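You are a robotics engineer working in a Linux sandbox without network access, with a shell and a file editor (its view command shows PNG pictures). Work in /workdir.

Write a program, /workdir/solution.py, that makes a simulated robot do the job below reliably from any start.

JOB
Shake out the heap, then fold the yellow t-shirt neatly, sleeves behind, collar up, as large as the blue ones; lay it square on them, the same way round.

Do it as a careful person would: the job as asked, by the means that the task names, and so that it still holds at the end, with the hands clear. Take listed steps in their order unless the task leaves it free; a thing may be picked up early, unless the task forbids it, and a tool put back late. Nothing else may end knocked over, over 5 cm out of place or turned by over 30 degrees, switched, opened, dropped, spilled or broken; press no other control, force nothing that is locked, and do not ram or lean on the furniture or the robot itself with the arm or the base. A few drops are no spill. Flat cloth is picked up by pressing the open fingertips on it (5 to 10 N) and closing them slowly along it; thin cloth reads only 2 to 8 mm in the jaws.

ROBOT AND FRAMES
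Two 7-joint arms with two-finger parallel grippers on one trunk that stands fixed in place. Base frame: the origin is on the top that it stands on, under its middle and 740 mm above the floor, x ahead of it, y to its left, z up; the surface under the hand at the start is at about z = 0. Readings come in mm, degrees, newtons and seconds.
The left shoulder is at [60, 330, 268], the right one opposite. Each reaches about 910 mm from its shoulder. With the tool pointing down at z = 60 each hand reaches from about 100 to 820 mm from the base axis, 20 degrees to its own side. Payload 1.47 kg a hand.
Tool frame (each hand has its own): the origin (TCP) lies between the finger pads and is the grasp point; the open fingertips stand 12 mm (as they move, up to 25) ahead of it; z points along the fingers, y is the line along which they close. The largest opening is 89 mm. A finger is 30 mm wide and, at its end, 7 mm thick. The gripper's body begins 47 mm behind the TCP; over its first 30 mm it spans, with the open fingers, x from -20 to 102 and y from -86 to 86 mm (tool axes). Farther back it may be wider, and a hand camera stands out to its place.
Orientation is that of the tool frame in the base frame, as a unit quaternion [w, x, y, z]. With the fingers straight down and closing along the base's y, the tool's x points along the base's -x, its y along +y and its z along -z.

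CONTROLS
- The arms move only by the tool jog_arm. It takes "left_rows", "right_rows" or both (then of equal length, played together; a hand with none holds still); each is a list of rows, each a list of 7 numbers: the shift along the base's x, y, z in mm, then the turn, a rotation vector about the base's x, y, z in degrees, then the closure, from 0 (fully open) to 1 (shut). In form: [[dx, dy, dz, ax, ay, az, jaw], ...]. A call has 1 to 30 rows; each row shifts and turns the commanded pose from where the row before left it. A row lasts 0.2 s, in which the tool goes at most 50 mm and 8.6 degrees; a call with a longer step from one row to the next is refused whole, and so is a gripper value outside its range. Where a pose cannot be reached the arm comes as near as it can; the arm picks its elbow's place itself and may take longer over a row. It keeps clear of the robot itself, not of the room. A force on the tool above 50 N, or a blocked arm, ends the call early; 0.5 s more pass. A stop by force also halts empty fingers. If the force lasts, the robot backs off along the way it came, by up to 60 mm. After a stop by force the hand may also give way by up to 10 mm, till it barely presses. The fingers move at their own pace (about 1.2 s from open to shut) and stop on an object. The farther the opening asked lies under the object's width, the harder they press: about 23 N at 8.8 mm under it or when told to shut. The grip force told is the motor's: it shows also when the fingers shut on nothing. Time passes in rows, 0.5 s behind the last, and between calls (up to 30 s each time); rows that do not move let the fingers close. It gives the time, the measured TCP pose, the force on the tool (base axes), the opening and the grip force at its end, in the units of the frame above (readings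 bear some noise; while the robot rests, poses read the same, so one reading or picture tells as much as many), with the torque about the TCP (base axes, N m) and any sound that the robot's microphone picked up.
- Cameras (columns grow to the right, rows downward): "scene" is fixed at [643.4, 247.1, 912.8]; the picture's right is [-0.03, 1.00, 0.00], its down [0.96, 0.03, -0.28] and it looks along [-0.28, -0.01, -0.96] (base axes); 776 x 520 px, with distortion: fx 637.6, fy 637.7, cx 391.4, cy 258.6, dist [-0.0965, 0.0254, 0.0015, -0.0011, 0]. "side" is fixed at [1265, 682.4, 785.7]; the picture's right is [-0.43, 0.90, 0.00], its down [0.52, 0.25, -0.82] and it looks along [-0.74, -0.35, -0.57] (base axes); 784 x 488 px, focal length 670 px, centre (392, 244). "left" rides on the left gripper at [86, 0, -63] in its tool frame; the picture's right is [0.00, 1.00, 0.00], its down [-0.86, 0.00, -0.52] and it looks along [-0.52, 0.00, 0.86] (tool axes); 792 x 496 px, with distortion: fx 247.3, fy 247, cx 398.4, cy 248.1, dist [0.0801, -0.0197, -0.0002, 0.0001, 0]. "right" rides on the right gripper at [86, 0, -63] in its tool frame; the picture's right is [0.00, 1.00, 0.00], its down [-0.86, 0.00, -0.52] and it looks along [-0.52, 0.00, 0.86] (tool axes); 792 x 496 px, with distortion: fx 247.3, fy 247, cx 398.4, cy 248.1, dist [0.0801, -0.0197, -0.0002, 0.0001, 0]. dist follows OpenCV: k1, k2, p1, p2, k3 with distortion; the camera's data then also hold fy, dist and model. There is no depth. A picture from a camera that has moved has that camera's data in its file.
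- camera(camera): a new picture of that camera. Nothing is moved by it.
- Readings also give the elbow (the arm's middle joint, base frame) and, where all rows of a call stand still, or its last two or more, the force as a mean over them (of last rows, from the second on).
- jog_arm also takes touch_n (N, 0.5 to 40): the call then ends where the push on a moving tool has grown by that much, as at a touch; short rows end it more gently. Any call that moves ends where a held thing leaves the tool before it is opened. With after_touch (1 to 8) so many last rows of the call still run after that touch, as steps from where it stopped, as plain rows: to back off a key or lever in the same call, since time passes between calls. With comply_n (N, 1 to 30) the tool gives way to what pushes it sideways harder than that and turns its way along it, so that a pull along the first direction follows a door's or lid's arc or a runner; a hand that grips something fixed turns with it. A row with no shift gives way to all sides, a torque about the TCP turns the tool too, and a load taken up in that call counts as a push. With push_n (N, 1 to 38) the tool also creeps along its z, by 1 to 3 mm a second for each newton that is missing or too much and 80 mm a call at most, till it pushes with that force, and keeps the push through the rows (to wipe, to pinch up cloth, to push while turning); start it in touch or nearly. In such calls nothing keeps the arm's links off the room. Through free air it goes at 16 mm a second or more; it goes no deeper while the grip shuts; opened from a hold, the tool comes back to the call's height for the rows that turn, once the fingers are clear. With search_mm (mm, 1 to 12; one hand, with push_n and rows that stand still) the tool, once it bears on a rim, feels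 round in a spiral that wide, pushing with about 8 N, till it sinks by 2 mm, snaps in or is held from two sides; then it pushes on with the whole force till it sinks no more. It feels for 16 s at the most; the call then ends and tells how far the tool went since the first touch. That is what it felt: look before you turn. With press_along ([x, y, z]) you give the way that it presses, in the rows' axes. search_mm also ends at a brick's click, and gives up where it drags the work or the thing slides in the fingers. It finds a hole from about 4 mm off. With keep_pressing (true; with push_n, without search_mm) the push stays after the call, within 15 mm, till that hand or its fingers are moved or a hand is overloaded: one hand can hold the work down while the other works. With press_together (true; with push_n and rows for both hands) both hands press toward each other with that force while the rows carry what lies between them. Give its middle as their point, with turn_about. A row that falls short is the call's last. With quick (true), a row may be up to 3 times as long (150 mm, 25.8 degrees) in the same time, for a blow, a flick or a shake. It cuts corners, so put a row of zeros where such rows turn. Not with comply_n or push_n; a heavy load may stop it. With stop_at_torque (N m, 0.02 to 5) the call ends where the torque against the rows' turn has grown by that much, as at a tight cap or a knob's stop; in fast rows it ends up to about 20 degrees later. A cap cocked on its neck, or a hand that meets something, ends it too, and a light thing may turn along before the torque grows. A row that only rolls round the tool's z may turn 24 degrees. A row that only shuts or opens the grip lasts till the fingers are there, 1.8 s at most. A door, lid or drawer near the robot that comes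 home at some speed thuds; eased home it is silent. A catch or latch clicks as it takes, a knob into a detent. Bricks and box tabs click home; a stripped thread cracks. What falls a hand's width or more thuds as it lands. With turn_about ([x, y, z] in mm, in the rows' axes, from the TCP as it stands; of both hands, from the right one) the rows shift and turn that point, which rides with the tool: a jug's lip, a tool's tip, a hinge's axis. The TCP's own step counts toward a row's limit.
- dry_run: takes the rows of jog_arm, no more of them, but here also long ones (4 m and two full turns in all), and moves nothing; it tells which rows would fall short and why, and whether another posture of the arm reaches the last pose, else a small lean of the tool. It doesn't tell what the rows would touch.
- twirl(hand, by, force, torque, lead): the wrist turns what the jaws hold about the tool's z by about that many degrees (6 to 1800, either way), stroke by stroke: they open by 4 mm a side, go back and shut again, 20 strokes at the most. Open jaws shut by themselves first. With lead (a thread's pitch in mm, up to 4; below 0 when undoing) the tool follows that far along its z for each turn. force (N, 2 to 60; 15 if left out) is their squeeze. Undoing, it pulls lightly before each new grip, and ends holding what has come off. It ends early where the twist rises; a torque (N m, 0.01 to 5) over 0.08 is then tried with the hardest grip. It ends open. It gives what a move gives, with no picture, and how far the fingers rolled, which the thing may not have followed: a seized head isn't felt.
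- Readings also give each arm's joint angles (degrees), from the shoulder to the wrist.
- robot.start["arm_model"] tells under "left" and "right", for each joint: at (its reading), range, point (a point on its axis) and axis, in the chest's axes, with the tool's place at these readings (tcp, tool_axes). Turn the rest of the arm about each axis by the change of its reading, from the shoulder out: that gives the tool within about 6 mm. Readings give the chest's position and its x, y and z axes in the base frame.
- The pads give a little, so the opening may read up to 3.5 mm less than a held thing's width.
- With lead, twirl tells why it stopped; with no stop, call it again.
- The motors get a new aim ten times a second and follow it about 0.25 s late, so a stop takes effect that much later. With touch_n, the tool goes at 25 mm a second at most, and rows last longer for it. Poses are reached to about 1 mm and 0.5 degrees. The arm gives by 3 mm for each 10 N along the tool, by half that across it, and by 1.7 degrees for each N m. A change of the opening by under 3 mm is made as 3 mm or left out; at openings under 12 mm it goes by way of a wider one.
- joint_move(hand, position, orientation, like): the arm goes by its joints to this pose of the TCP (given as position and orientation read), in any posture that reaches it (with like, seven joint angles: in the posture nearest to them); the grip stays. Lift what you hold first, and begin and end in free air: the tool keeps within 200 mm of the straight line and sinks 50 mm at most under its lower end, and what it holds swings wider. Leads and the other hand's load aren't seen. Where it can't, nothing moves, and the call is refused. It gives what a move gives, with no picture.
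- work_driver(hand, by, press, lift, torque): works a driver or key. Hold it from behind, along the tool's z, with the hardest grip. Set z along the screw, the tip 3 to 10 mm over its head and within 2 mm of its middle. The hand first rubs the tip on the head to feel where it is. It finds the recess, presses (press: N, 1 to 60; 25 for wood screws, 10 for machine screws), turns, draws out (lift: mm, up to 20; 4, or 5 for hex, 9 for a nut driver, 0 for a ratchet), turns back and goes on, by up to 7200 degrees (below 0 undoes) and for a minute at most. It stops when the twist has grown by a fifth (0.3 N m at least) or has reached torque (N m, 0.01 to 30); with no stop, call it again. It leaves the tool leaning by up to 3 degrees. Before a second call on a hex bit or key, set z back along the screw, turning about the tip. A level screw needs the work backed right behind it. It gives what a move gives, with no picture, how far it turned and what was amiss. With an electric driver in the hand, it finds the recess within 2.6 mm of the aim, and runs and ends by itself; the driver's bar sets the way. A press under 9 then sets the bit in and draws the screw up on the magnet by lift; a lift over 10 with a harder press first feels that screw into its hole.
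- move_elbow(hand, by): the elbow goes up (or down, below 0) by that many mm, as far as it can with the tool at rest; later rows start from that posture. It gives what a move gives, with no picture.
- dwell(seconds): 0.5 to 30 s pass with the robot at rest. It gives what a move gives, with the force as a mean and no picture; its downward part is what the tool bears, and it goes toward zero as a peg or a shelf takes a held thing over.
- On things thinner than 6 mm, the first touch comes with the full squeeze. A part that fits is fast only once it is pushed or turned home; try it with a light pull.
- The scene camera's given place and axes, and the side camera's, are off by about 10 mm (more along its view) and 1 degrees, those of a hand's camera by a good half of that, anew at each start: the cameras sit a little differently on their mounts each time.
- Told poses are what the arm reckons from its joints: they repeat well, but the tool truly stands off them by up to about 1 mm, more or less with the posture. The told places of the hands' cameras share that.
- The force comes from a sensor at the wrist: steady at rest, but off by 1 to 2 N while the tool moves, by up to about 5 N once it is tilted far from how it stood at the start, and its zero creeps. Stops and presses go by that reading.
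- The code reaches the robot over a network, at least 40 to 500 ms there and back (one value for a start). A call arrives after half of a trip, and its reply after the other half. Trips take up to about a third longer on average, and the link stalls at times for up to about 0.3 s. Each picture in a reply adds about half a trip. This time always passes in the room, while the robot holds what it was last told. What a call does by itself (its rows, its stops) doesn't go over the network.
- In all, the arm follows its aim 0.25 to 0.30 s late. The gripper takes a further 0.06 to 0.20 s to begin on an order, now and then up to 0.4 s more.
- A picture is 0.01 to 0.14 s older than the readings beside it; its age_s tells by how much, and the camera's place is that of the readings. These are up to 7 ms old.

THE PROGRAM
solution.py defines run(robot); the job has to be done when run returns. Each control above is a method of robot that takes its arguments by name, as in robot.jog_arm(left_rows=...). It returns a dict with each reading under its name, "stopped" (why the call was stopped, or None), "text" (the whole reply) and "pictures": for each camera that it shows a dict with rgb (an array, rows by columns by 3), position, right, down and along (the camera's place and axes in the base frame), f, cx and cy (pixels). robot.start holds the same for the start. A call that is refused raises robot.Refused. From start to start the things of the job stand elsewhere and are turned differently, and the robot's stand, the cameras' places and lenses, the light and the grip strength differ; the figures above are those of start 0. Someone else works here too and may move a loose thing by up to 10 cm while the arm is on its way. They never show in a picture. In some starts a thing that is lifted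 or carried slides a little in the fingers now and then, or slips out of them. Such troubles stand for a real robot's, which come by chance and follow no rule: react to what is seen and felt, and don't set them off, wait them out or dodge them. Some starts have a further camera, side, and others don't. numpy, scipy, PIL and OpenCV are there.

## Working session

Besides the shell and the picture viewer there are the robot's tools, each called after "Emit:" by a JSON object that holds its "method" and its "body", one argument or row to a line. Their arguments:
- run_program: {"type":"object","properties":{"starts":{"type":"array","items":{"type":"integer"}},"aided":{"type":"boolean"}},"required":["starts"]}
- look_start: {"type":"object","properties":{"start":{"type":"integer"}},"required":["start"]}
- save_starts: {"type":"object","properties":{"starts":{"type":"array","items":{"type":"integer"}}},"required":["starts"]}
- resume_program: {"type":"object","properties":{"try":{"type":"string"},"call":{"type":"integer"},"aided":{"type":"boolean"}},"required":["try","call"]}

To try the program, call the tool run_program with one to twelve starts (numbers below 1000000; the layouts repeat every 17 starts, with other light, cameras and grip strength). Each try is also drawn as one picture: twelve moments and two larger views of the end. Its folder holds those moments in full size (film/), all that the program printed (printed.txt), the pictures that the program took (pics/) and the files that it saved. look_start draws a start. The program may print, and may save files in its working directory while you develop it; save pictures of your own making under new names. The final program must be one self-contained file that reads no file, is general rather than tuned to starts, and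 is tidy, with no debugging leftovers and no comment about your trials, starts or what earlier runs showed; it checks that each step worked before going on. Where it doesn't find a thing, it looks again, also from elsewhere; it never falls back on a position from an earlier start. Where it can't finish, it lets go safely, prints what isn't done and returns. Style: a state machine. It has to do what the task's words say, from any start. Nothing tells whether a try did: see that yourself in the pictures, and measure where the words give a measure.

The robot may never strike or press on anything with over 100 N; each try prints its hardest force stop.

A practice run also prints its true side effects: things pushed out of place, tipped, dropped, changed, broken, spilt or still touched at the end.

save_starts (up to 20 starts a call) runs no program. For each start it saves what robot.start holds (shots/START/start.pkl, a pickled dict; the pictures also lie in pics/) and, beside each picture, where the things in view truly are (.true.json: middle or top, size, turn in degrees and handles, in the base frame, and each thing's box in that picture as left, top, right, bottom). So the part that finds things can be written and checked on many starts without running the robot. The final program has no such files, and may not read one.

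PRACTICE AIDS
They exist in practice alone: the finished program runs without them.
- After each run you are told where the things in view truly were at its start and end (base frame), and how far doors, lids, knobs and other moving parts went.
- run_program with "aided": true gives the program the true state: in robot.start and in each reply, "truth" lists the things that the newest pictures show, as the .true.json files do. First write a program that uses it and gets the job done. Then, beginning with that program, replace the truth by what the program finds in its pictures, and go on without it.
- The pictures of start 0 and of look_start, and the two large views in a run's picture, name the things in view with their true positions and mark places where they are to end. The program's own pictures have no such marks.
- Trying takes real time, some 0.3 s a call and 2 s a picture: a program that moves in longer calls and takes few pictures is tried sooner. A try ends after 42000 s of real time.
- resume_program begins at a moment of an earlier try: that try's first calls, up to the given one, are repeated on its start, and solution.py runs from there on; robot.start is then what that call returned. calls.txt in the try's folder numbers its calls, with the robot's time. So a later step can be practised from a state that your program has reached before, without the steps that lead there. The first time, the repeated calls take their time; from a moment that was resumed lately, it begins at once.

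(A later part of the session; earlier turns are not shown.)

View /tmp/m.jpg

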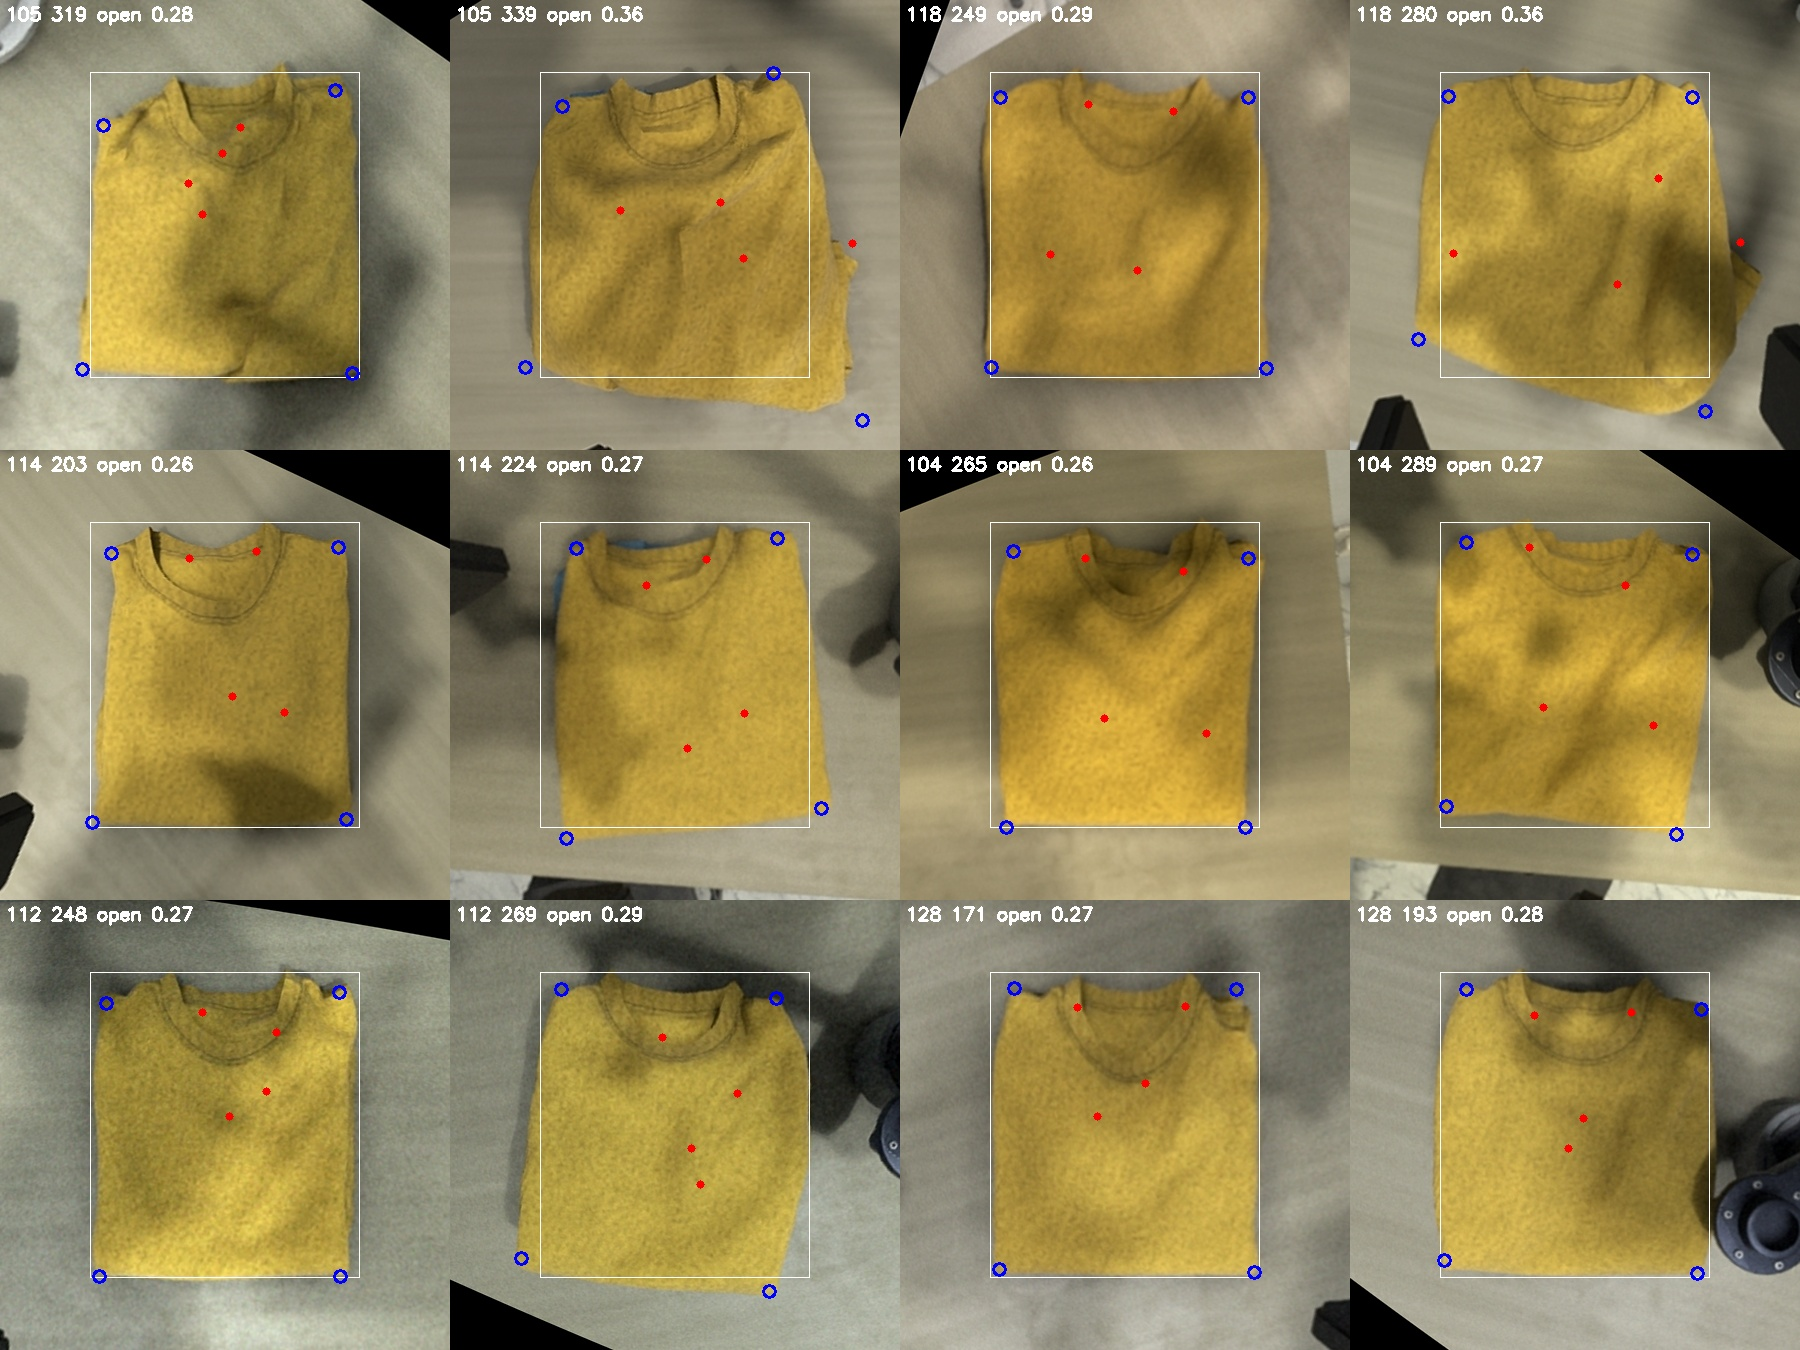

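```bash
cd /workdir; export OPENBLAS_NUM_THREADS=1; grep -l "PACKET at" runs/*/printed.txt; for r in $(grep -l "PACKET at" runs/0[12]*/printed.txt runs/031*/printed.txt | cut -d/ -f2); do echo == $r; dev/f.sh $r 170 | grep -v NECK | grep -A12 -m1 "PACKET at" | grep -E "PACKET|TAKE|PINCH" | head -7; done; cat src/c_body.py
```

```text
runs/019_start0/printed.txt
runs/019_start2/printed.txt
runs/019_start3/printed.txt
runs/019_start5/printed.txt
runs/019_start9/printed.txt
runs/020_start3/printed.txt
runs/021_start3/printed.txt
runs/022_start3/printed.txt
runs/023_start3/printed.txt
runs/024_start3/printed.txt
runs/025_start34/printed.txt
runs/025_start35/printed.txt
runs/025_start36/printed.txt
runs/025_start43/printed.txt
runs/031_start111/printed.txt
runs/031_start113/printed.txt
runs/032_start104/printed.txt
runs/032_start105/printed.txt
runs/032_start112/printed.txt
runs/032_start114/printed.txt
runs/032_start118/printed.txt
runs/032_start128/printed.txt
== 019_start0
  PACKET at [218.  285.3] turn 37.3 size [203.6 231. ] want [207.5 234. ] mf 322 {'size': 0.2, 'out': 0.27, 'corners': 0.25, 'collar': 0.36} own [343.3 403. ] 159.0 pile 
  TAKE 12 keys s0.4 l[285, 521, 14]>[329, 158, 65] r[219, 365, 13]>[202, 87, 59]
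  PINCH l w1.9 z11 r w3.5 z8 0s
  PACKET at [222.9 278.9] turn 39.6 size [198.2 225.4] want [207.5 234. ] mf 312 {'size': 0.49, 'out': 0.2, 'corners': 0.51, 'collar': 0.39} own [349.9 400.7] 161.6 pile 
  TAKE 12 keys s0.4 l[286, 505, 14]>[322, 150, 65] r[244, 356, 13]>[215, 76, 60]
  PINCH l w3.2 z12 r w3.5 z12 0s
  PACKET at [-22.1 -21.4] turn 0.7 size [218.8 211.6] want [207.5 234. ] mf 31 {'size': 1.18, 'out': 0.54, 'corners': 0.45, 'collar': 0.84} own [300.1  15.2] 122.3 pile [
== 019_start2
  PACKET at [645.2 390.3] turn -5.2 size [216.  229.5] want [211.  237.1] mf 658 {'size': 0.4, 'out': 0.32, 'corners': 0.26, 'collar': 0.4} own [516.3 -66.4] 41.4 pile [-
  TAKE 14 keys s0.3 l[539, 67, 11]>[-155, 270, 23] r[645, -70, 9]>[-54, 159, 19]
  PINCH l w5.3 z8 r w3.6 z8 0s
  PACKET at [ 8.8 68.6] turn -9.1 size [275.5 205.3] want [211.  237.1] mf 73 {'size': 3.4, 'out': 0.56, 'corners': 1.14, 'collar': 0.59} own [-166.1  138.3] 38.0 pile [-
  TAKE 6 keys s5.0 l[-296, 179, 37]>[-338, 114, 56] r[-172, 26, 54]>[-208, -1, 60]
  PINCH l w7.6 z49 r w5.9 z52 0s
  PACKET at [-6.3 44.7] turn -2.8 size [263.8 231.4] want [211.  237.1] mf 48 {'size': 2.78, 'out': 1.28, 'corners': 1.17, 'collar': 0.81} own [-208.6  109.2] 49.3 pile [
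== 019_start3
  PACKET at [668.4 405.6] turn -2.8 size [204.5 228.1] want [208.3 235.6] mf 672 {'size': 0.4, 'out': 0.38, 'corners': 0.26, 'collar': 0.34} own [485.   -2.1] 38.7 pile [
  TAKE 14 keys s1.5 l[513, 133, 15]>[-211, 376, 38] r[615, 0, 13]>[-119, 266, 40]
  PINCH l w4.4 z14 r w5.5 z9 0s
  PACKET at [-11.1  34.8] turn -5.1 size [212.4 221.6] want [208.3 235.6] mf 37 {'size': 0.74, 'out': 1.63, 'corners': 0.39, 'collar': 0.67} own [-246.8  255.4] 38.1 pile
  TAKE 12 keys s0.4 l[-225, 375, 34]>[-254, 328, 64] r[-114, 240, 39]>[-148, 221, 59]
  PACKET at [-11.6  35.6] turn -3.9 size [213.8 222.6] want [208.3 235.6] mf 36 {'size': 0.69, 'out': 1.54, 'corners': 0.45, 'collar': 0.62} own [-246.1  256.5] 38.9 pile
  TAKE 6 keys s0.1 l[-323, 194, 50]>[-326, 167, 58]
== 019_start5
  PACKET at [397.8 648.1] turn 16.2 size [210.7 228.1] want [201.3 225.2] mf 674 {'size': 0.49, 'out': 0.37, 'corners': 0.36, 'collar': 0.49} own [500.9 -11.9] 33.9 pile 
  TAKE 14 keys s3.8 l[544, 112, 15]>[-93, 286, 26] r[624, -33, 10]>[-64, 147, 21]
  PINCH l w7.1 z12 r w7.1 z9 0s
  PACKET at [-8.8 78.1] turn 4.8 size [238.6 206.7] want [201.3 225.2] mf 78 {'size': 1.97, 'out': 2.67, 'corners': 1.08, 'collar': 1.04} own [-165.9  202.3] 22.9 pile [-
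  TAKE 6 keys s0.2 l[-328, 281, 17]>[-377, 254, 31] r[-230, 80, 52]>[-303, 68, 61]
  PACKET at [-10.4  77.9] turn 5.0 size [240.3 206.8] want [201.3 225.2] mf 79 {'size': 2.05, 'out': 2.66, 'corners': 1.13, 'collar': 1.04} own [-166.2  203.5] 23.0 pile 
  TAKE 6 keys s0.2 l[-329, 282, 17]>[-377, 254, 31] r[-230, 81, 52]>[-304, 68, 61]
== 019_start9
  PACKET at [712.8 172.8] turn -37.8 size [216.8 224.3] want [210.9 235.9] mf 762 {'size': 0.61, 'out': 0.48, 'corners': 0.44, 'collar': 0.44} own [ 528.9 -103.9] 21.1 pi
  TAKE 14 keys s7.3 l[581, 5, 12]>[-192, 218, 65] r[649, -160, 9]>[-58, 141, 62]
  PINCH l w5.3 z10 r w2.9 z3 0s
  PACKET at [ 143.8 -140.7] turn -30.9 size [188.3 181.5] want [210.9 235.9] mf 166 {'size': 2.86, 'out': 1.72, 'corners': 0.41, 'collar': 0.48} own [-120.4  -78.6] 28.1 
== 020_start3
  PACKET at [671.3 403.7] turn -3.2 size [202.6 226. ] want [213.2 240.5] mf 672 {'size': 0.72, 'out': 0.35, 'corners': 0.19, 'collar': 0.55} own [485.4  -2.3] 38.2 pile 
  TAKE 14 keys s7.6 l[513, 133, 16]>[-86, 398, 24] r[618, -1, 14]>[-42, 248, 21]
  PACKET at [672.  403.5] turn -3.3 size [203.2 226.8] want [213.2 240.5] mf 673 {'size': 0.69, 'out': 0.32, 'corners': 0.21, 'collar': 0.48} own [485.6  -1.6] 38.2 pile 
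  TAKE 14 keys s6.1 l[523, 116, 18]>[-214, 375, 52] r[608, 6, 19]>[-117, 264, 48]
  PINCH l w6.1 z15 r w5.1 z14 0s
  PACKET at [-23.9  29.7] turn -6.8 size [214.7 203.5] want [213.2 240.5] mf 36 {'size': 1.85, 'out': 1.74, 'corners': 0.48, 'collar': 0.53} own [-255.1  272.1] 34.9 pile
  TAKE 7 keys s0.4 l[-263, 161, 53]>[-275, 136, 62]
== 021_start3
  PACKET at [672.9 403.8] turn -2.9 size [203.5 226.8] want [213.2 240.5] mf 674 {'size': 0.68, 'out': 0.37, 'corners': 0.2, 'collar': 0.33} own [486.2  -2.6] 38.6 pile [
  TAKE 14 keys s3.1 l[513, 125, 13]>[-243, 346, 64] r[610, 0, 13]>[-155, 243, 66]
  PINCH l w15.6 z10 r w14.8 z10 0s
  PACKET at [-13.6   8.3] turn -3.1 size [206.  227.9] want [213.2 240.5] mf 16 {'size': 0.63, 'out': 0.59, 'corners': 0.48, 'collar': 0.44} own [-265.1  249.2] 38.5 pile
== 022_start3
  PACKET at [669.9 406.6] turn -2.8 size [203.2 226.7] want [213.2 240.5] mf 670 {'size': 0.69, 'out': 0.34, 'corners': 0.2, 'collar': 0.33} own [486.   -2.3] 38.4 pile [
  TAKE 14 keys s3.0 l[512, 125, 12]>[-242, 345, 64] r[610, 0, 13]>[-154, 243, 66]
  PINCH l w16.3 z10 r w16.7 z9 0s
  PACKET at [-9.   6.4] turn -3.9 size [208.5 231.3] want [213.2 240.5] mf 14 {'size': 0.46, 'out': 1.44, 'corners': 0.59, 'collar': 0.41} own [-262.4  244.4] 37.3 pile [
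== 023_start3
  PACKET at [671.4 405.5] turn -3.2 size [203.3 226.2] want [213.2 240.5] mf 673 {'size': 0.71, 'out': 0.3, 'corners': 0.23, 'collar': 0.31} own [486.2  -2.1] 38.2 pile [
  TAKE 14 keys s0.7 l[512, 124, 15]>[-249, 314, 66] r[610, 0, 14]>[-146, 228, 70]
  PINCH l w15.6 z12 r w15.2 z10 0s
  PACKET at [20.  -5.8] turn 9.7 size [211.7 228.3] want [213.2 240.5] mf 37 {'size': 0.61, 'out': 0.6, 'corners': 0.38, 'collar': 0.81} own [-252.2  213.7] 50.6 pile [-2
  TAKE 7 keys s0.4 l[-272, 327, 54]>[-248, 338, 64] r[-371, 214, 57]>[-370, 238, 65]
  PACKET at [20.  -6.1] turn 8.9 size [211.5 227.5] want [213.2 240.5] mf 35 {'size': 0.65, 'out': 0.63, 'corners': 0.35, 'collar': 0.81} own [-252.6  213.6] 50.5 pile [-
  TAKE 7 keys s0.4 l[-273, 327, 54]>[-250, 339, 64] r[-370, 213, 57]>[-370, 236, 65]
== 024_start3
  PACKET at [671.7 404.9] turn -3.1 size [203.8 226.3] want [213.2 240.5] mf 673 {'size': 0.71, 'out': 0.34, 'corners': 0.24, 'collar': 0.31} own [486.2  -2.2] 38.4 pile 
  TAKE 14 keys s1.0 l[513, 125, 15]>[-249, 315, 65] r[610, -1, 17]>[-145, 227, 70]
  PINCH l w14.8 z12 r w12.7 z14 0s
  PACKET at [ 25.2 -16.3] turn 5.7 size [216.8 226.5] want [213.2 240.5] mf 38 {'size': 0.7, 'out': 0.38, 'corners': 0.39, 'collar': 0.36} own [-253.6  208.4] 49.5 pile [
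  TAKE 7 keys s0.2 l[-313, 284, 53]>[-298, 307, 63]
  PINCH l w6.8 z51 0s
  PACKET at [10.8 -2.2] turn -2.4 size [215.  219.2] want [213.2 240.5] mf 16 {'size': 1.06, 'out': 0.47, 'corners': 0.32, 'collar': 0.55} own [-253.4  228.6] 41.5 pile [
== 025_start34
  PACKET at [355.  287.8] turn 21.8 size [222.4 224.8] want [210.5 237.4] mf 395 {'size': 0.63, 'out': 0.59, 'corners': 0.33, 'collar': 0.37} own [417.2 463.8] 148.4 pile
  TAKE 12 keys s0.4 l[390, 581, 14]>[320, 124, 68] r[289, 435, 16]>[190, 40, 61]
  PINCH l w6.4 z11 r w7.2 z12 0s
  PACKET at [-58.4  11.3] turn -8.4 size [229.4 230.7] want [210.5 237.4] mf 84 {'size': 0.95, 'out': 0.8, 'corners': 0.25, 'collar': 0.44} own [297.1  14.8] 128.5 pile [
  TAKE 7 keys s0.4 l[329, 136, 52]>[344, 164, 61] r[421, 18, 55]>[459, 56, 63]
  PINCH l w6.4 z51 r w6.7 z52 0s
  PACKET at [55.3  0.1] turn 8.2 size [240.4 238.8] want [210.5 237.4] mf 86 {'size': 1.49, 'out': 0.82, 'corners': 0.39, 'collar': 0.37} own [345.2  56.2] 135.0 pile [30
== 025_start35
  PACKET at [425.7  41.9] turn -7.6 size [229.8 227.5] want [211.5 238.3] mf 449 {'size': 0.92, 'out': 0.6, 'corners': 0.63, 'collar': 1.62} own [374.4 476.8] 155.2 pile 
  TAKE 12 keys s0.4 l[325, 581, 15]>[234, 140, 69] r[249, 431, 18]>[185, 3, 64]
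  PINCH l w22.9 z11 r w16.4 z14 0s
  PACKET at [-10.3  17.1] turn -6.4 size [245.7 241.1] want [211.5 238.3] mf 40 {'size': 1.71, 'out': 0.8, 'corners': 0.67, 'collar': 0.67} own [269.3  53. ] 156.4 pile [
  TAKE 7 keys s0.1 l[392, 81, 56]>[392, 108, 65] r[343, -41, 55]>[355, -26, 64]
  PINCH l w7.2 z53 r w11.2 z52 0s
  PACKET at [-8.7  7.5] turn 2.3 size [243.1 240.1] want [211.5 238.3] mf 29 {'size': 1.58, 'out': 1.17, 'corners': 0.73, 'collar': 0.64} own [278.9  51.7] 165.1 pile [28
== 025_start36
  PACKET at [631.2 354.5] turn -9.7 size [226.1 230.8] want [211.4 237.1] mf 656 {'size': 0.73, 'out': 0.5, 'corners': 0.56, 'collar': 1.72} own [501.5 -44.5] 39.8 pile [
  TAKE 14 keys s1.0 l[514, 74, 12]>[-215, 198, 64] r[623, -57, 12]>[-103, 102, 62]
  PINCH l w6.3 z11 r w5.9 z9 0s
  PACKET at [-14.7  10.6] turn -15.3 size [276.8 249.2] want [211.4 237.1] mf 75 {'size': 3.27, 'out': 2.24, 'corners': 0.91, 'collar': 0.34} own [-213.   113.5] 34.2 pil
  TAKE 7 keys s0.3 l[-192, -18, 57]>[-183, -20, 66]
  PINCH l w6.3 z57 0s
  PACKET at [ 24.1 -13.3] turn -4.8 size [307.3 235.5] want [211.4 237.1] mf 81 {'size': 4.79, 'out': 2.52, 'corners': 1.17, 'collar': 0.59} own [-199.1   70.1] 44.7 pile
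== 025_start43
  PACKET at [735.8 130.7] turn -27.7 size [219.4 226.5] want [210.7 235.7] mf 780 {'size': 0.46, 'out': 0.42, 'corners': 0.52, 'collar': 0.39} own [ 544.4 -125.9] 33.0 pi
  TAKE 14 keys s0.7 l[579, -6, 14]>[-182, 227, 66] r[656, -145, 14]>[-69, 152, 64]
  PINCH l w7.9 z8 r w8.4 z13 0s
  PACKET at [-17.4   6.6] turn 2.3 size [260.1 234.6] want [210.7 235.7] mf 47 {'size': 2.47, 'out': 2.38, 'corners': 0.82, 'collar': 0.52} own [-173.   135.2] 63.0 pile 
== 031_start111
  PACKET at [758.1 140.4] turn -35.6 size [207.4 225.2] want [215.6 245.6] mf 800 {'size': 0.93, 'out': 0.13, 'corners': 0.46, 'collar': 0.5} own [ 570.1 -114.9] 26.5 pil
  TAKE 14 keys s1.0 l[614, -7, 16]>[-187, 214, 65] r[680, -140, 14]>[-77, 156, 64]
  PINCH l w6.4 z13 r w6.7 z10 0s
  PACKET at [ -1.1 -22.7] turn -1.9 size [228.  233.7] want [215.6 245.6] mf 25 {'size': 0.56, 'out': 0.68, 'corners': 0.87, 'collar': 0.41} own [-173.4  103.3] 56.9 pile
  TAKE 7 keys s0.7 l[-186, 220, 57]>[-187, 232, 64] r[-63, 136, 55]>[-53, 147, 64]
  PINCH l w6.1 z54 r w5.5 z52 0s
  PACKET at [ -2.2 -11. ] turn -2.4 size [234.7 240.4] want [215.6 245.6] mf 17 {'size': 0.87, 'out': 0.8, 'corners': 0.86, 'collar': 0.4} own [-168.3  113.9] 56.4 pile [
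== 031_start113
  PACKET at [177.3 332.4] turn 50.6 size [210.3 239.2] want [217.1 246. ] mf 367 {'size': 0.31, 'out': 0.32, 'corners': 0.63, 'collar': 0.39} own [347.1 449. ] 156.4 pile
  TAKE 12 keys s0.4 l[304, 551, 14]>[310, 164, 66] r[235, 404, 17]>[176, 131, 64]
  PINCH l w6.3 z11 r w7.8 z14 0s
  PACKET at [-9.5  6. ] turn 0.1 size [223.2 227.4] want [217.1 246. ] mf 15 {'size': 0.85, 'out': 0.52, 'corners': 0.49, 'collar': 0.41} own [256.   84.2] 105.9 pile [26


# ---------------------------------------------------------------- the controls

WIDEST = 89.0
CAMERA_PLACE = np.array([86.0, 0.0, -63.0 - TIP])
CAMERA_AXES = np.array([[0, 1, 0], [-0.857, 0, -0.515], [-0.515, 0, 0.857]])
# The outline of an open finger as its hand's camera sees it, from the middle of its pad.
FINGER_OUTLINE = np.array([(-14.8, 0.4, -18), (-14.8, 0.4, 12), (14.8, 0.4, 12), (14.8, 8.3, 12), (14.8, 8.5, -4)])


def camera_shift(view, opening):
    """How far a hand's camera sits off its told place, in its own axes, by where the dark fingers show."""
    corners = FINGER_OUTLINE + [0, opening / 2, -TIP]
    points = np.concatenate([np.linspace(a, b, 8)[1:-1] for a, b in zip(corners, corners[1:])])
    along = np.repeat(np.diff(corners, axis=0), 6, 0)
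    local = (np.r_[points, points * [1, -1, 1]] - CAMERA_PLACE) @ CAMERA_AXES.T
    outward = unit(np.cross(np.r_[along, -along * [1, -1, 1]] @ CAMERA_AXES.T, local))
    shade, shift = np.log(view.rgb.mean(2, dtype=np.float32) + 10), np.zeros(3)
    for step, reach in ((2.5, 2.5), (0.8, 1.0), (0.25, 0.6)):
        shifts = shift + step * np.array(list(itertools.product(range(-7, 8), repeat=3)))
        smooth = cv2.GaussianBlur(shade, (0, 0), reach)
        beside, on = (cv2.remap(smooth, view.pixels(local - shifts[:, None] + d * outward), None, cv2.INTER_LINEAR)
                      for d in (reach, -reach))
        contrast = np.tanh(beside - on).mean(1)
        shift = shifts[contrast.argmax()]
    return shift * (contrast.max() > 0.3)


def each(value, hand):
    return value[hand] if isinstance(value, dict) else value


class Body:
    """The robot's controls with its newest readings."""

    def __init__(self, robot):
        self.robot, self.now = robot, robot.start
        chest = np.array(robot.start["chest position"], float)
        self.arms = {hand: Arm(robot.start["arm_model"][hand], chest, hand == "left") for hand in HANDS}
        self.opening = {hand: WIDEST for hand in HANDS}
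        self.camera_shifts = {hand: camera_shift(View(robot.start["pictures"][hand]), robot.start[hand + "_width"])
                              for hand in HANDS}

    def call(self, control, **arguments):
        self.now = getattr(self.robot, control)(**arguments)
        return self.now

    def look(self, camera):
        view = View(self.robot.camera(camera=camera)["pictures"][camera])
        view.position += self.camera_shifts.get(camera, np.zeros(3)) @ view.axes
        return view

    def pose(self, hand):
        w, x, y, z = self.now[hand + "_orientation"]
        frame = Rotation.from_quat([x, y, z, w]).as_matrix()
        return self.now[hand + "_position"] + TIP * frame[:, 2], frame

    def posture(self, hand):
        return np.radians(self.now[hand + "_joint angles"])

    def spheres(self, hand):
        return self.arms[hand].spheres(self.posture(hand)[None])[0]

    def width(self, hand):
        return self.now[hand + "_width"]

    def swing(self, hand, goal, splits=3):
        """Go straight by the joints to a posture, in pieces that keep the tool near a straight line."""
        start = self.posture(hand)
        if np.abs(goal - start).max() < 0.02:
            return
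        steps = np.linspace(0, 1, 13)[:, None]
        path, frames = self.arms[hand].pose(start + steps * (goal - start))
        direct = (segment_distance(path, path[0], path[-1]).max() < 150
                  and path[:, 2].min() > min(path[0, 2], path[-1, 2]) - 35)
        if (direct or not splits) and self.arms[hand].plain(goal[None])[0]:
            x, y, z, w = Rotation.from_matrix(frames[-1]).as_quat()
            with contextlib.suppress(self.robot.Refused):
                reply = self.call("joint_move", hand=hand, position=(path[-1] - TIP * frames[-1, :, 2]).tolist(),
                                  orientation=[float(w), float(x), float(y), float(z)],
                                  like=np.degrees(goal).tolist())
                if reply["stopped"]:
                    raise Trouble(f"the {hand} arm was stopped: {reply['stopped']}")
                return
        if not splits:
            Rows(self, [hand]).to({hand: (path[-1], frames[-1])}).play()
            return
        self.swing(hand, (start + goal) / 2, splits - 1)
        if np.abs(self.posture(hand) - (start + goal) / 2).max() < 0.2:
            self.swing(hand, goal, splits - 1)


class Rows:
    """Rows for one hand or both, built from poses and then played."""

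    def __init__(self, body, hands):
        self.body = body
        self.poses = {hand: body.pose(hand) for hand in hands}
        self.opening = {hand: body.opening[hand] for hand in hands}
        self.rows = {hand: [] for hand in hands}

    def to(self, poses, speed=240.0, opening=None, least=1):
        """Go to the poses at a speed in mm/s, the jaws going evenly to an opening, or each to its own."""
        shifts = {hand: place - self.poses[hand][0] - TIP * (frame - self.poses[hand][1])[:, 2]
                  for hand, (place, frame) in poses.items()}
        turns = {hand: np.degrees(turn_between(self.poses[hand][1], poses[hand][1])) for hand in poses}
        count = max(least, *(int(np.ceil(max(norm(shifts[hand]) * 5 / speed, norm(turns[hand]) / max(8.2, speed / 30))))
                             for hand in poses))
        for hand in poses:
            goal = self.opening[hand] if opening is None else each(opening, hand)
            for gap in np.linspace(self.opening[hand], goal, count + 1)[1:]:
                self.rows[hand].append(np.r_[shifts[hand] / count, turns[hand] / count, 1 - gap / WIDEST])
            self.poses[hand], self.opening[hand] = poses[hand], goal
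        return self

    def by(self, shift, speed=240.0, opening=None, least=1):
        """Shift all hands alike, or each by its own shift."""
        return self.to({hand: (place + each(shift, hand), frame) for hand, (place, frame) in self.poses.items()},
                       speed, opening, least)

    def along(self, course, stages, speeds):
        for stage, speed in zip(stages, np.broadcast_to(speeds, len(stages))):
            self.to(course.poses(stage), speed)
        return self

    def rest(self, count):
        return self.by(np.zeros(3), least=count)

    def shortfall(self):
        """By how many mm the robot foresees that the rows would fall short."""
        with contextlib.suppress(self.body.robot.Refused):
            reply = self.body.robot.dry_run(**{hand + "_rows": np.array(rows).tolist() for hand, rows in self.rows.items()})
            return max(map(float, re.findall(r"short by ([\d.]+) mm", reply["text"])), default=0)
        return 0

    def play(self, **options):
        rows = {hand: np.array(rows) for hand, rows in self.rows.items()}
        aims = {hand: np.array(self.body.now[hand + "_position"]) for hand in rows}
        for first in range(0, len(next(iter(rows.values()))), 30):
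            part = {hand: rows[hand][first:first + 30] for hand in rows}
            if any(norm(r[:, :3]).max() > 49.9 or norm(r[:, 3:6]).max() > 8.5 for r in part.values()):
                options["quick"] = True
            reply = self.body.call("jog_arm", **{hand + "_rows": part[hand].tolist() for hand in part}, **options)
            for hand in part:
                reached = part[hand][-1, 6] == part[hand][0, 6] or not reply["stopped"]
                self.body.opening[hand] = (1 - part[hand][-1, 6]) * WIDEST if reached else self.body.width(hand)
            if "left the tool" in (reply["stopped"] or ""):
                raise Slip("the cloth has slipped out of a hand")
            if reply["stopped"] and "touch_n" not in options:
                raise Trouble(f"the move was stopped: {reply['stopped']}")
            if reply["stopped"]:
                return
            for hand in part:
                aims[hand] = aims[hand] + part[hand][:, :3].sum(0)
                if "push_n" not in options and norm(reply[hand + "_position"] - aims[hand]) > 45:
                    raise Trouble(f"the {hand} hand did not get where it was sent")
```

```bash
cd /workdir; for s in 105 118 114 104 112 128; do echo == $s; grep -A9 -E "TAKE 15" runs/032_start$s/printed.txt | grep -E "jog_arm|PINCH" | head -0; awk '/TAKE 15/{f=1} f&&/jog_arm|PINCH|AIM/{print; n++} n>8{exit}' runs/032_start$s/printed.txt | cut -c1-190; done; cat dev/aid.py | head -70; cat dev/lab2.py | head -60
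```

```text
== 105
  AIM left [ 0.  -1.5] 0s
  AIM right [ 0. -3.] 0s
326 jog_arm 4  | think 0.7 real 19/6361 t 763.2(+3.3)  l[186, 193, 41] w55.8 f1 r[353, 224, 41] w55.8 f0
327 jog_arm 4 push | think 0.0 real 91/6452 t 765.5(+2.3)  l[206, 184, 37] w6.2 f1 r[335, 214, 35] w5.5 f3
  PINCH l w6.2 z16 r w5.5 z11 0s
329 jog_arm 28  | think 0.0 real 248/6713 t 772.3(+6.8)  l[-407, 188, 267] w5.5 f5 r[-300, 96, 279] w4.3 f5
330 jog_arm 9  | think 0.0 real 86/6799 t 775.0(+2.7)  l[-268, 324, 86] w5.5 f2 r[-139, 238, 83] w4.3 f2
332 jog_arm 7  | think 0.0 real 55/6865 t 777.6(+2.6)  l[-269, 370, 192] w88.9 f1 r[-98, 235, 191] w88.9 f1
  AIM left [-1.5 -1.5] 0s
== 118
  AIM left [-6.  0.] 0s
  AIM right [-4.5 -1.5] 0s
260 jog_arm 5  | think 0.4 real 16/6003 t 633.4(+3.9)  l[432, -206, 41] w56.0 f0 r[265, -259, 40] w55.7 f1
261 jog_arm 4 push | think 0.0 real 63/6066 t 635.9(+2.5)  l[412, -197, 35] w6.1 f4 r[274, -238, 39] w5.1 f2
  PINCH l w6.1 z12 r w5.1 z14 0s
263 jog_arm 30  | think 0.0 real 215/6293 t 644.0(+8.1)  l[104, 87, 313] w4.8 f1 r[194, -8, 308] w3.5 f1
264 jog_arm 21  | think 0.0 real 238/6530 t 649.9(+5.9)  l[-431, 178, 283] w4.8 f1 r[-288, 110, 275] w3.5 f1
265 jog_arm 13  | think 0.0 real 139/6670 t 653.4(+3.5)  l[-328, 377, 84] w4.8 f1 r[-188, 278, 89] w3.5 f2
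267 jog_arm 10  | think 0.0 real 65/6747 t 656.8(+3.4)  l[-335, 408, 192] w89.0 f0 r[-153, 294, 190] w88.3 f1
== 114
  AIM left [-3.  -1.5] 0s
  AIM right [-1.5  0. ] 0s
212 jog_arm 4  | think 0.4 real 11/4274 t 510.6(+3.7)  l[180, 159, 41] w55.6 f0 r[336, 185, 41] w55.6 f1
213 jog_arm 4 push | think 0.0 real 59/4334 t 513.0(+2.4)  l[199, 152, 38] w6.4 f2 r[326, 165, 35] w15.6 f3
  PINCH l w6.4 z18 r w15.6 z11 0s
215 jog_arm 26  | think 0.0 real 162/4507 t 519.5(+6.5)  l[-362, 56, 286] w4.8 f1 r[-252, -13, 269] w7.6 f1
216 jog_arm 9  | think 0.0 real 96/4603 t 523.0(+3.5)  l[-222, 218, 87] w4.8 f1 r[-110, 136, 83] w7.6 f1
218 jog_arm 6  | think 0.0 real 55/4669 t 526.3(+3.3)  l[-227, 264, 191] w88.8 f0 r[-70, 138, 189] w88.8 f0
== 104
  AIM left [-6.  -1.5] 0s
  AIM right [-4.5  0. ] 0s
273 jog_arm 4  | think 0.6 real 13/5091 t 592.9(+2.7)  l[543, 34, 40] w56.0 f1 r[656, -98, 40] w56.3 f0
274 jog_arm 4 push | think 0.0 real 72/5163 t 595.5(+2.6)  l[542, 12, 34] w6.7 f3 r[635, -98, 34] w5.1 f2
  PINCH l w6.7 z10 r w5.1 z9 0s
276 jog_arm 29  | think 0.0 real 188/5355 t 602.1(+6.6)  l[-352, 41, 281] w6.4 f2 r[-234, -40, 268] w4.0 f2
277 jog_arm 11  | think 0.0 real 112/5467 t 605.8(+3.7)  l[-219, 200, 87] w6.4 f1 r[-91, 112, 83] w4.0 f0
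279 jog_arm 6  | think 0.0 real 43/5514 t 609.1(+3.3)  l[-222, 246, 191] w88.8 f1 r[-48, 115, 190] w88.8 f0
== 112
  AIM left [0. 0.] 0s
  AIM right [-3.  0.] 0s
253 jog_arm 4  | think 0.8 real 28/5059 t 579.5(+3.8)  l[548, 59, 41] w55.9 f1 r[677, -67, 42] w55.9 f0
254 jog_arm 4 push | think 0.0 real 69/5128 t 582.0(+2.5)  l[553, 37, 36] w6.0 f3 r[655, -70, 36] w5.2 f1
  PINCH l w6.0 z15 r w5.2 z14 0s
256 jog_arm 30  | think 0.0 real 221/5356 t 588.9(+6.9)  l[-304, 157, 290] w4.8 f1 r[-200, 46, 292] w4.8 f1
257 jog_arm 2  | think 0.0 real 54/5410 t 590.8(+1.9)  l[-338, 128, 280] w4.8 f1 r[-234, 17, 279] w4.8 f1
258 jog_arm 13  | think 0.0 real 93/5503 t 594.1(+3.3)  l[-167, 248, 87] w4.8 f1 r[-53, 132, 82] w4.3 f0
260 jog_arm 7  | think 0.0 real 47/5557 t 597.2(+3.1)  l[-162, 289, 193] w88.3 f1 r[-15, 122, 188] w88.8 f0
== 128
  AIM left [ 4.5 -1.5] 0s
  AIM right [4.5 1.5] 0s
177 jog_arm 5  | think 0.9 real 21/3198 t 371.3(+3.8)  l[576, -13, 40] w56.1 f1 r[647, -150, 38] w55.4 f0
178 jog_arm 4 push | think 0.0 real 80/3278 t 373.9(+2.6)  l[570, -36, 36] w7.3 f4 r[626, -144, 33] w16.5 f4
  PINCH l w7.3 z12 r w16.5 z8 0s
180 jog_arm 30  | think 0.1 real 318/3609 t 381.9(+8.0)  l[-238, 165, 303] w5.9 f1 r[-114, 106, 304] w6.9 f2
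181 jog_arm 6  | think 0.0 real 102/3711 t 383.9(+2.0)  l[-298, 39, 270] w5.9 f1 r[-175, -11, 270] w6.9 f5
182 jog_arm 10  | think 0.0 real 126/3838 t 387.6(+3.7)  l[-194, 220, 87] w5.9 f0 r[-67, 155, 85] w6.3 f1
184 jog_arm 8  | think 0.0 real 52/3899 t 390.6(+3.0)  l[-208, 260, 192] w88.8 f1 r[-35, 166, 191] w88.8 f1
"""logging wrapper round the robot"""
import sys; sys.path.insert(0,'/workdir/dev')
from lib import *
class Logged:
    def __init__(s,robot):
        s.r=robot; s.start=robot.start; s.Refused=robot.Refused; s.t0=s.tl=time.time(); s.n=0; s.f=open('log.pkl','wb'); s.yellow=None; s.blue=''; s.t=0; s.note(robot.start)
        print('clock',time.strftime('%H:%M:%S'))
    def note(s,r):
        for t in r.get('truth') or []:
            if 'yellow' in t['name']: s.yellow=t
        blue=[t for t in r.get('truth') or [] if 'blue' in t['name']]
        if blue: t=max(blue,key=lambda t:t['centre'][2]); s.blue='BLUE %s %s'%(t['centre'],t['yaw']+90)
    def __getattr__(s,name):
        def f(**k):
            t=time.time(); think=t-s.tl
            try: r=getattr(s.r,name)(**k)
            except s.Refused as e: print('REFUSED',name,e,flush=True); s.tl=time.time(); raise
            if name=='dry_run': print('  DRY',r['text'][:400].replace('\n',' | '),flush=True); s.tl=time.time(); return r
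            s.n+=1; s.note(r); s.tl=time.time()
            pickle.dump((name,k,{a:b for a,b in r.items() if a!='pictures'}),s.f); s.f.flush()
            dt=(r.get('time') or s.t)-s.t; s.t+=dt; rows=k.get('left_rows') or k.get('right_rows') or []
            print(s.n,name,k.get('camera') or k.get('hand') or len(rows),'push'*('push_n' in k),'| think %.1f real %.0f/%.0f t %.1f(+%.1f)'%(think,s.tl-t,s.tl-s.t0,s.t,dt),r['stopped'] or '',
              *([f"{h[0]}{np.round(r[h+'_position']).astype(int).tolist()} w{r[h+'_width']:.1f} f{norm(np.array(r[h+'_force'])):.0f}" for h in HANDS] if 'left_position' in r else []),
              *(['dq %.0f'%np.abs(np.array(k['like'])-r[k['hand']+'_joint angles']).max()] if name=='joint_move' else []),flush=True)
            return r
        return f
def true_pile(truth):
    if not any('blue' in t['name'] for t in truth): return Pile([-300,200,0],heading(45),(330,330),41)
    t=max([t for t in truth if 'blue' in t['name']],key=lambda t:t['centre'][2])
    return Pile(t['centre'],heading(t['yaw']+90),t['size'][:2],41)
def chart_picture(chart,outline=None,marks=()):
    im=np.ascontiguousarray(chart.merged(lambda rgb:rgb,0)[...,::-1]); im=np.clip(im*(110/max(np.median(im[chart.source>=0]),1)),0,255).astype('u1')
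    if outline is not None: im[tuple(np.round(chart.index(outline.rim)).astype(int).T[::-1])]=(0,0,255)
    im=np.ascontiguousarray(im.transpose(1,0,2)[::-1,::-1]); n=len(im)-1
    for name,p in marks:
        i=chart.index(p); c=(int(n-i[1]),int(n-i[0])); cv2.circle(im,c,3,(255,0,0),-1); cv2.putText(im,name,(c[0]+4,c[1]-4),0,.45,(255,255,255),1)
    return im
"""resume experiments on the transfer: the next file in /workdir/q is run"""
import sys,os; sys.path.insert(0,'/workdir/dev')
import lib,traceback,hooks,b1
from lib import *
from aid import Logged
class Wrap:
    def __init__(s,robot,n):
        s.r=robot; s.Refused=robot.Refused; s.start={**start(n),**{k:v for k,v in robot.start.items() if k!='pictures'}}
    def __getattr__(s,name): return getattr(s.r,name)
class Lab(b1.B1):
    def __init__(s,robot,n,x,y,a):
        r=Logged(Wrap(robot,n)); r.t=r.start.get('time',0); super().__init__(r); f=f'/workdir/data/pile_{n}.pkl'
        if os.path.exists(f): s.eyes.first_sight=pickle.load(open(f,'rb')); s.room.pile=s.eyes.first_sight[0]
        else: s.eyes.find_pile(); pickle.dump(s.eyes.first_sight,open(f,'wb'))
        p=s.room.pile; print('  PILE',p.origin,round(p.angle,1),p.size,r.blue)
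        s.size=p.size+ROUNDING; s.folder,s.carrier=Folder(s.handler,s.size),Carrier(s.handler,s.size)
        s.packet=Box([x,y,0],a,s.size); s.expected=ring(s.packet.origin,190); s.handlings=12; s.planned_for=p; s.spread=None; s.folds={}
    def plan_ahead(s): pass
    def start_over(s,reason):
        if 'not neat' in str(reason): return super().start_over(reason)
        raise Unfinished(str(reason))
    def go(s,state=State.CHECK_PACKET,most=7):
        for _ in range(most):
            print(state.value,flush=True)
            if state is State.DONE: break
            state=s.step(state)
        s.body.look(s.cam); return state
def run(robot):
    for f in sorted(glob.glob('/workdir/q/*.py')):
        g=f.replace('/q/','/q/done/')
        try: os.rename(f,g)
        except OSError: continue
        print('EXPERIMENT',os.path.basename(f),time.strftime('%H:%M:%S'))
        env=dict(globals()); env['robot']=robot
        try: exec(open(g).read(),env)
        except Exception: traceback.print_exc(file=sys.stdout)
        print('END',time.strftime('%H:%M:%S')); return
```

```bash
cd /workdir; export OPENBLAS_NUM_THREADS=1; cat dev/sheet.py; python dev/sheet.py 5 400 'runs/032_start105/c1[1-5].jpg' 'runs/032_start118/c0[7-9].jpg' 'runs/032_start118/c1[0-3].jpg' 'runs/032_start114/c0[6-9].jpg' 'runs/032_start114/c10.jpg'; grep -n "TRUE" runs/032_start105/printed.txt | tail -8 | cut -c1-200
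```

```text
import sys,glob,cv2,numpy as np
def sheet(files,cols=6,size=300,out='/tmp/m.jpg'):
    ims=[cv2.resize(cv2.imread(f),(size,size),interpolation=cv2.INTER_AREA) for f in files]
    while len(ims)%cols: ims.append(ims[0]*0)
    cv2.imwrite(out,np.vstack([np.hstack(ims[i:i+cols]) for i in range(0,len(ims),cols)]))
if __name__=='__main__':
    sheet([f for p in sys.argv[3:] for f in sorted(glob.glob(p))],int(sys.argv[1]),int(sys.argv[2]))
326:  SEE 11 area 162176 open 1 flat 1 face 1 [1.2 0.2 1.2 0.2 0.9] ([263, 159], 273) TRUE open 0.89 top 33.0 cross 143 clock 4945
328:  FOLDS {1: 98} FOLD_SIDE [263, 159] 272.8 TRUE open 0.89 top 33.0 cross 143
363:  FOLDS {1: 98} FOLD_SIDE [255, 158] 272.7 TRUE open 0.79 top 41.0 cross 69
387:  FOLDS {1: 103, -1: 93} FOLD_SIDE [255, 159] 273.3 TRUE open 0.73 top 43.0 cross 61
413:  FOLDS {1: 103, -1: 81} FOLD_HALF [276, 163] 269.3 TRUE open 0.49 top 42.0 cross 6
452:    TRUE {'centre': [266.0, 121.0, 16.0], 'size': None, 'yaw': None, 'top_z': 44.0, 'neck': [276.0, 249.0, 2.0], 'corners': [[370.0, 15.0, 23.0], [359.0, 242.0, 35.0], [173.0, 216.0, 27.0], [154.0
483:    TRUE {'centre': [-271.0, 192.0, 46.0], 'size': None, 'yaw': None, 'top_z': 81.0, 'neck': [-185.0, 309.0, 47.0], 'corners': [[-120.0, 259.0, 58.0], [-256.0, 362.0, 64.0], [-427.0, 238.0, 28.0],
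505:    TRUE {'centre': [-271.0, 196.0, 45.0], 'size': None, 'yaw': None, 'top_z': 79.0, 'neck': [-180.0, 332.0, 35.0], 'corners': [[-117.0, 257.0, 43.0], [-262.0, 379.0, 67.0], [-425.0, 240.0, 29.0],
```

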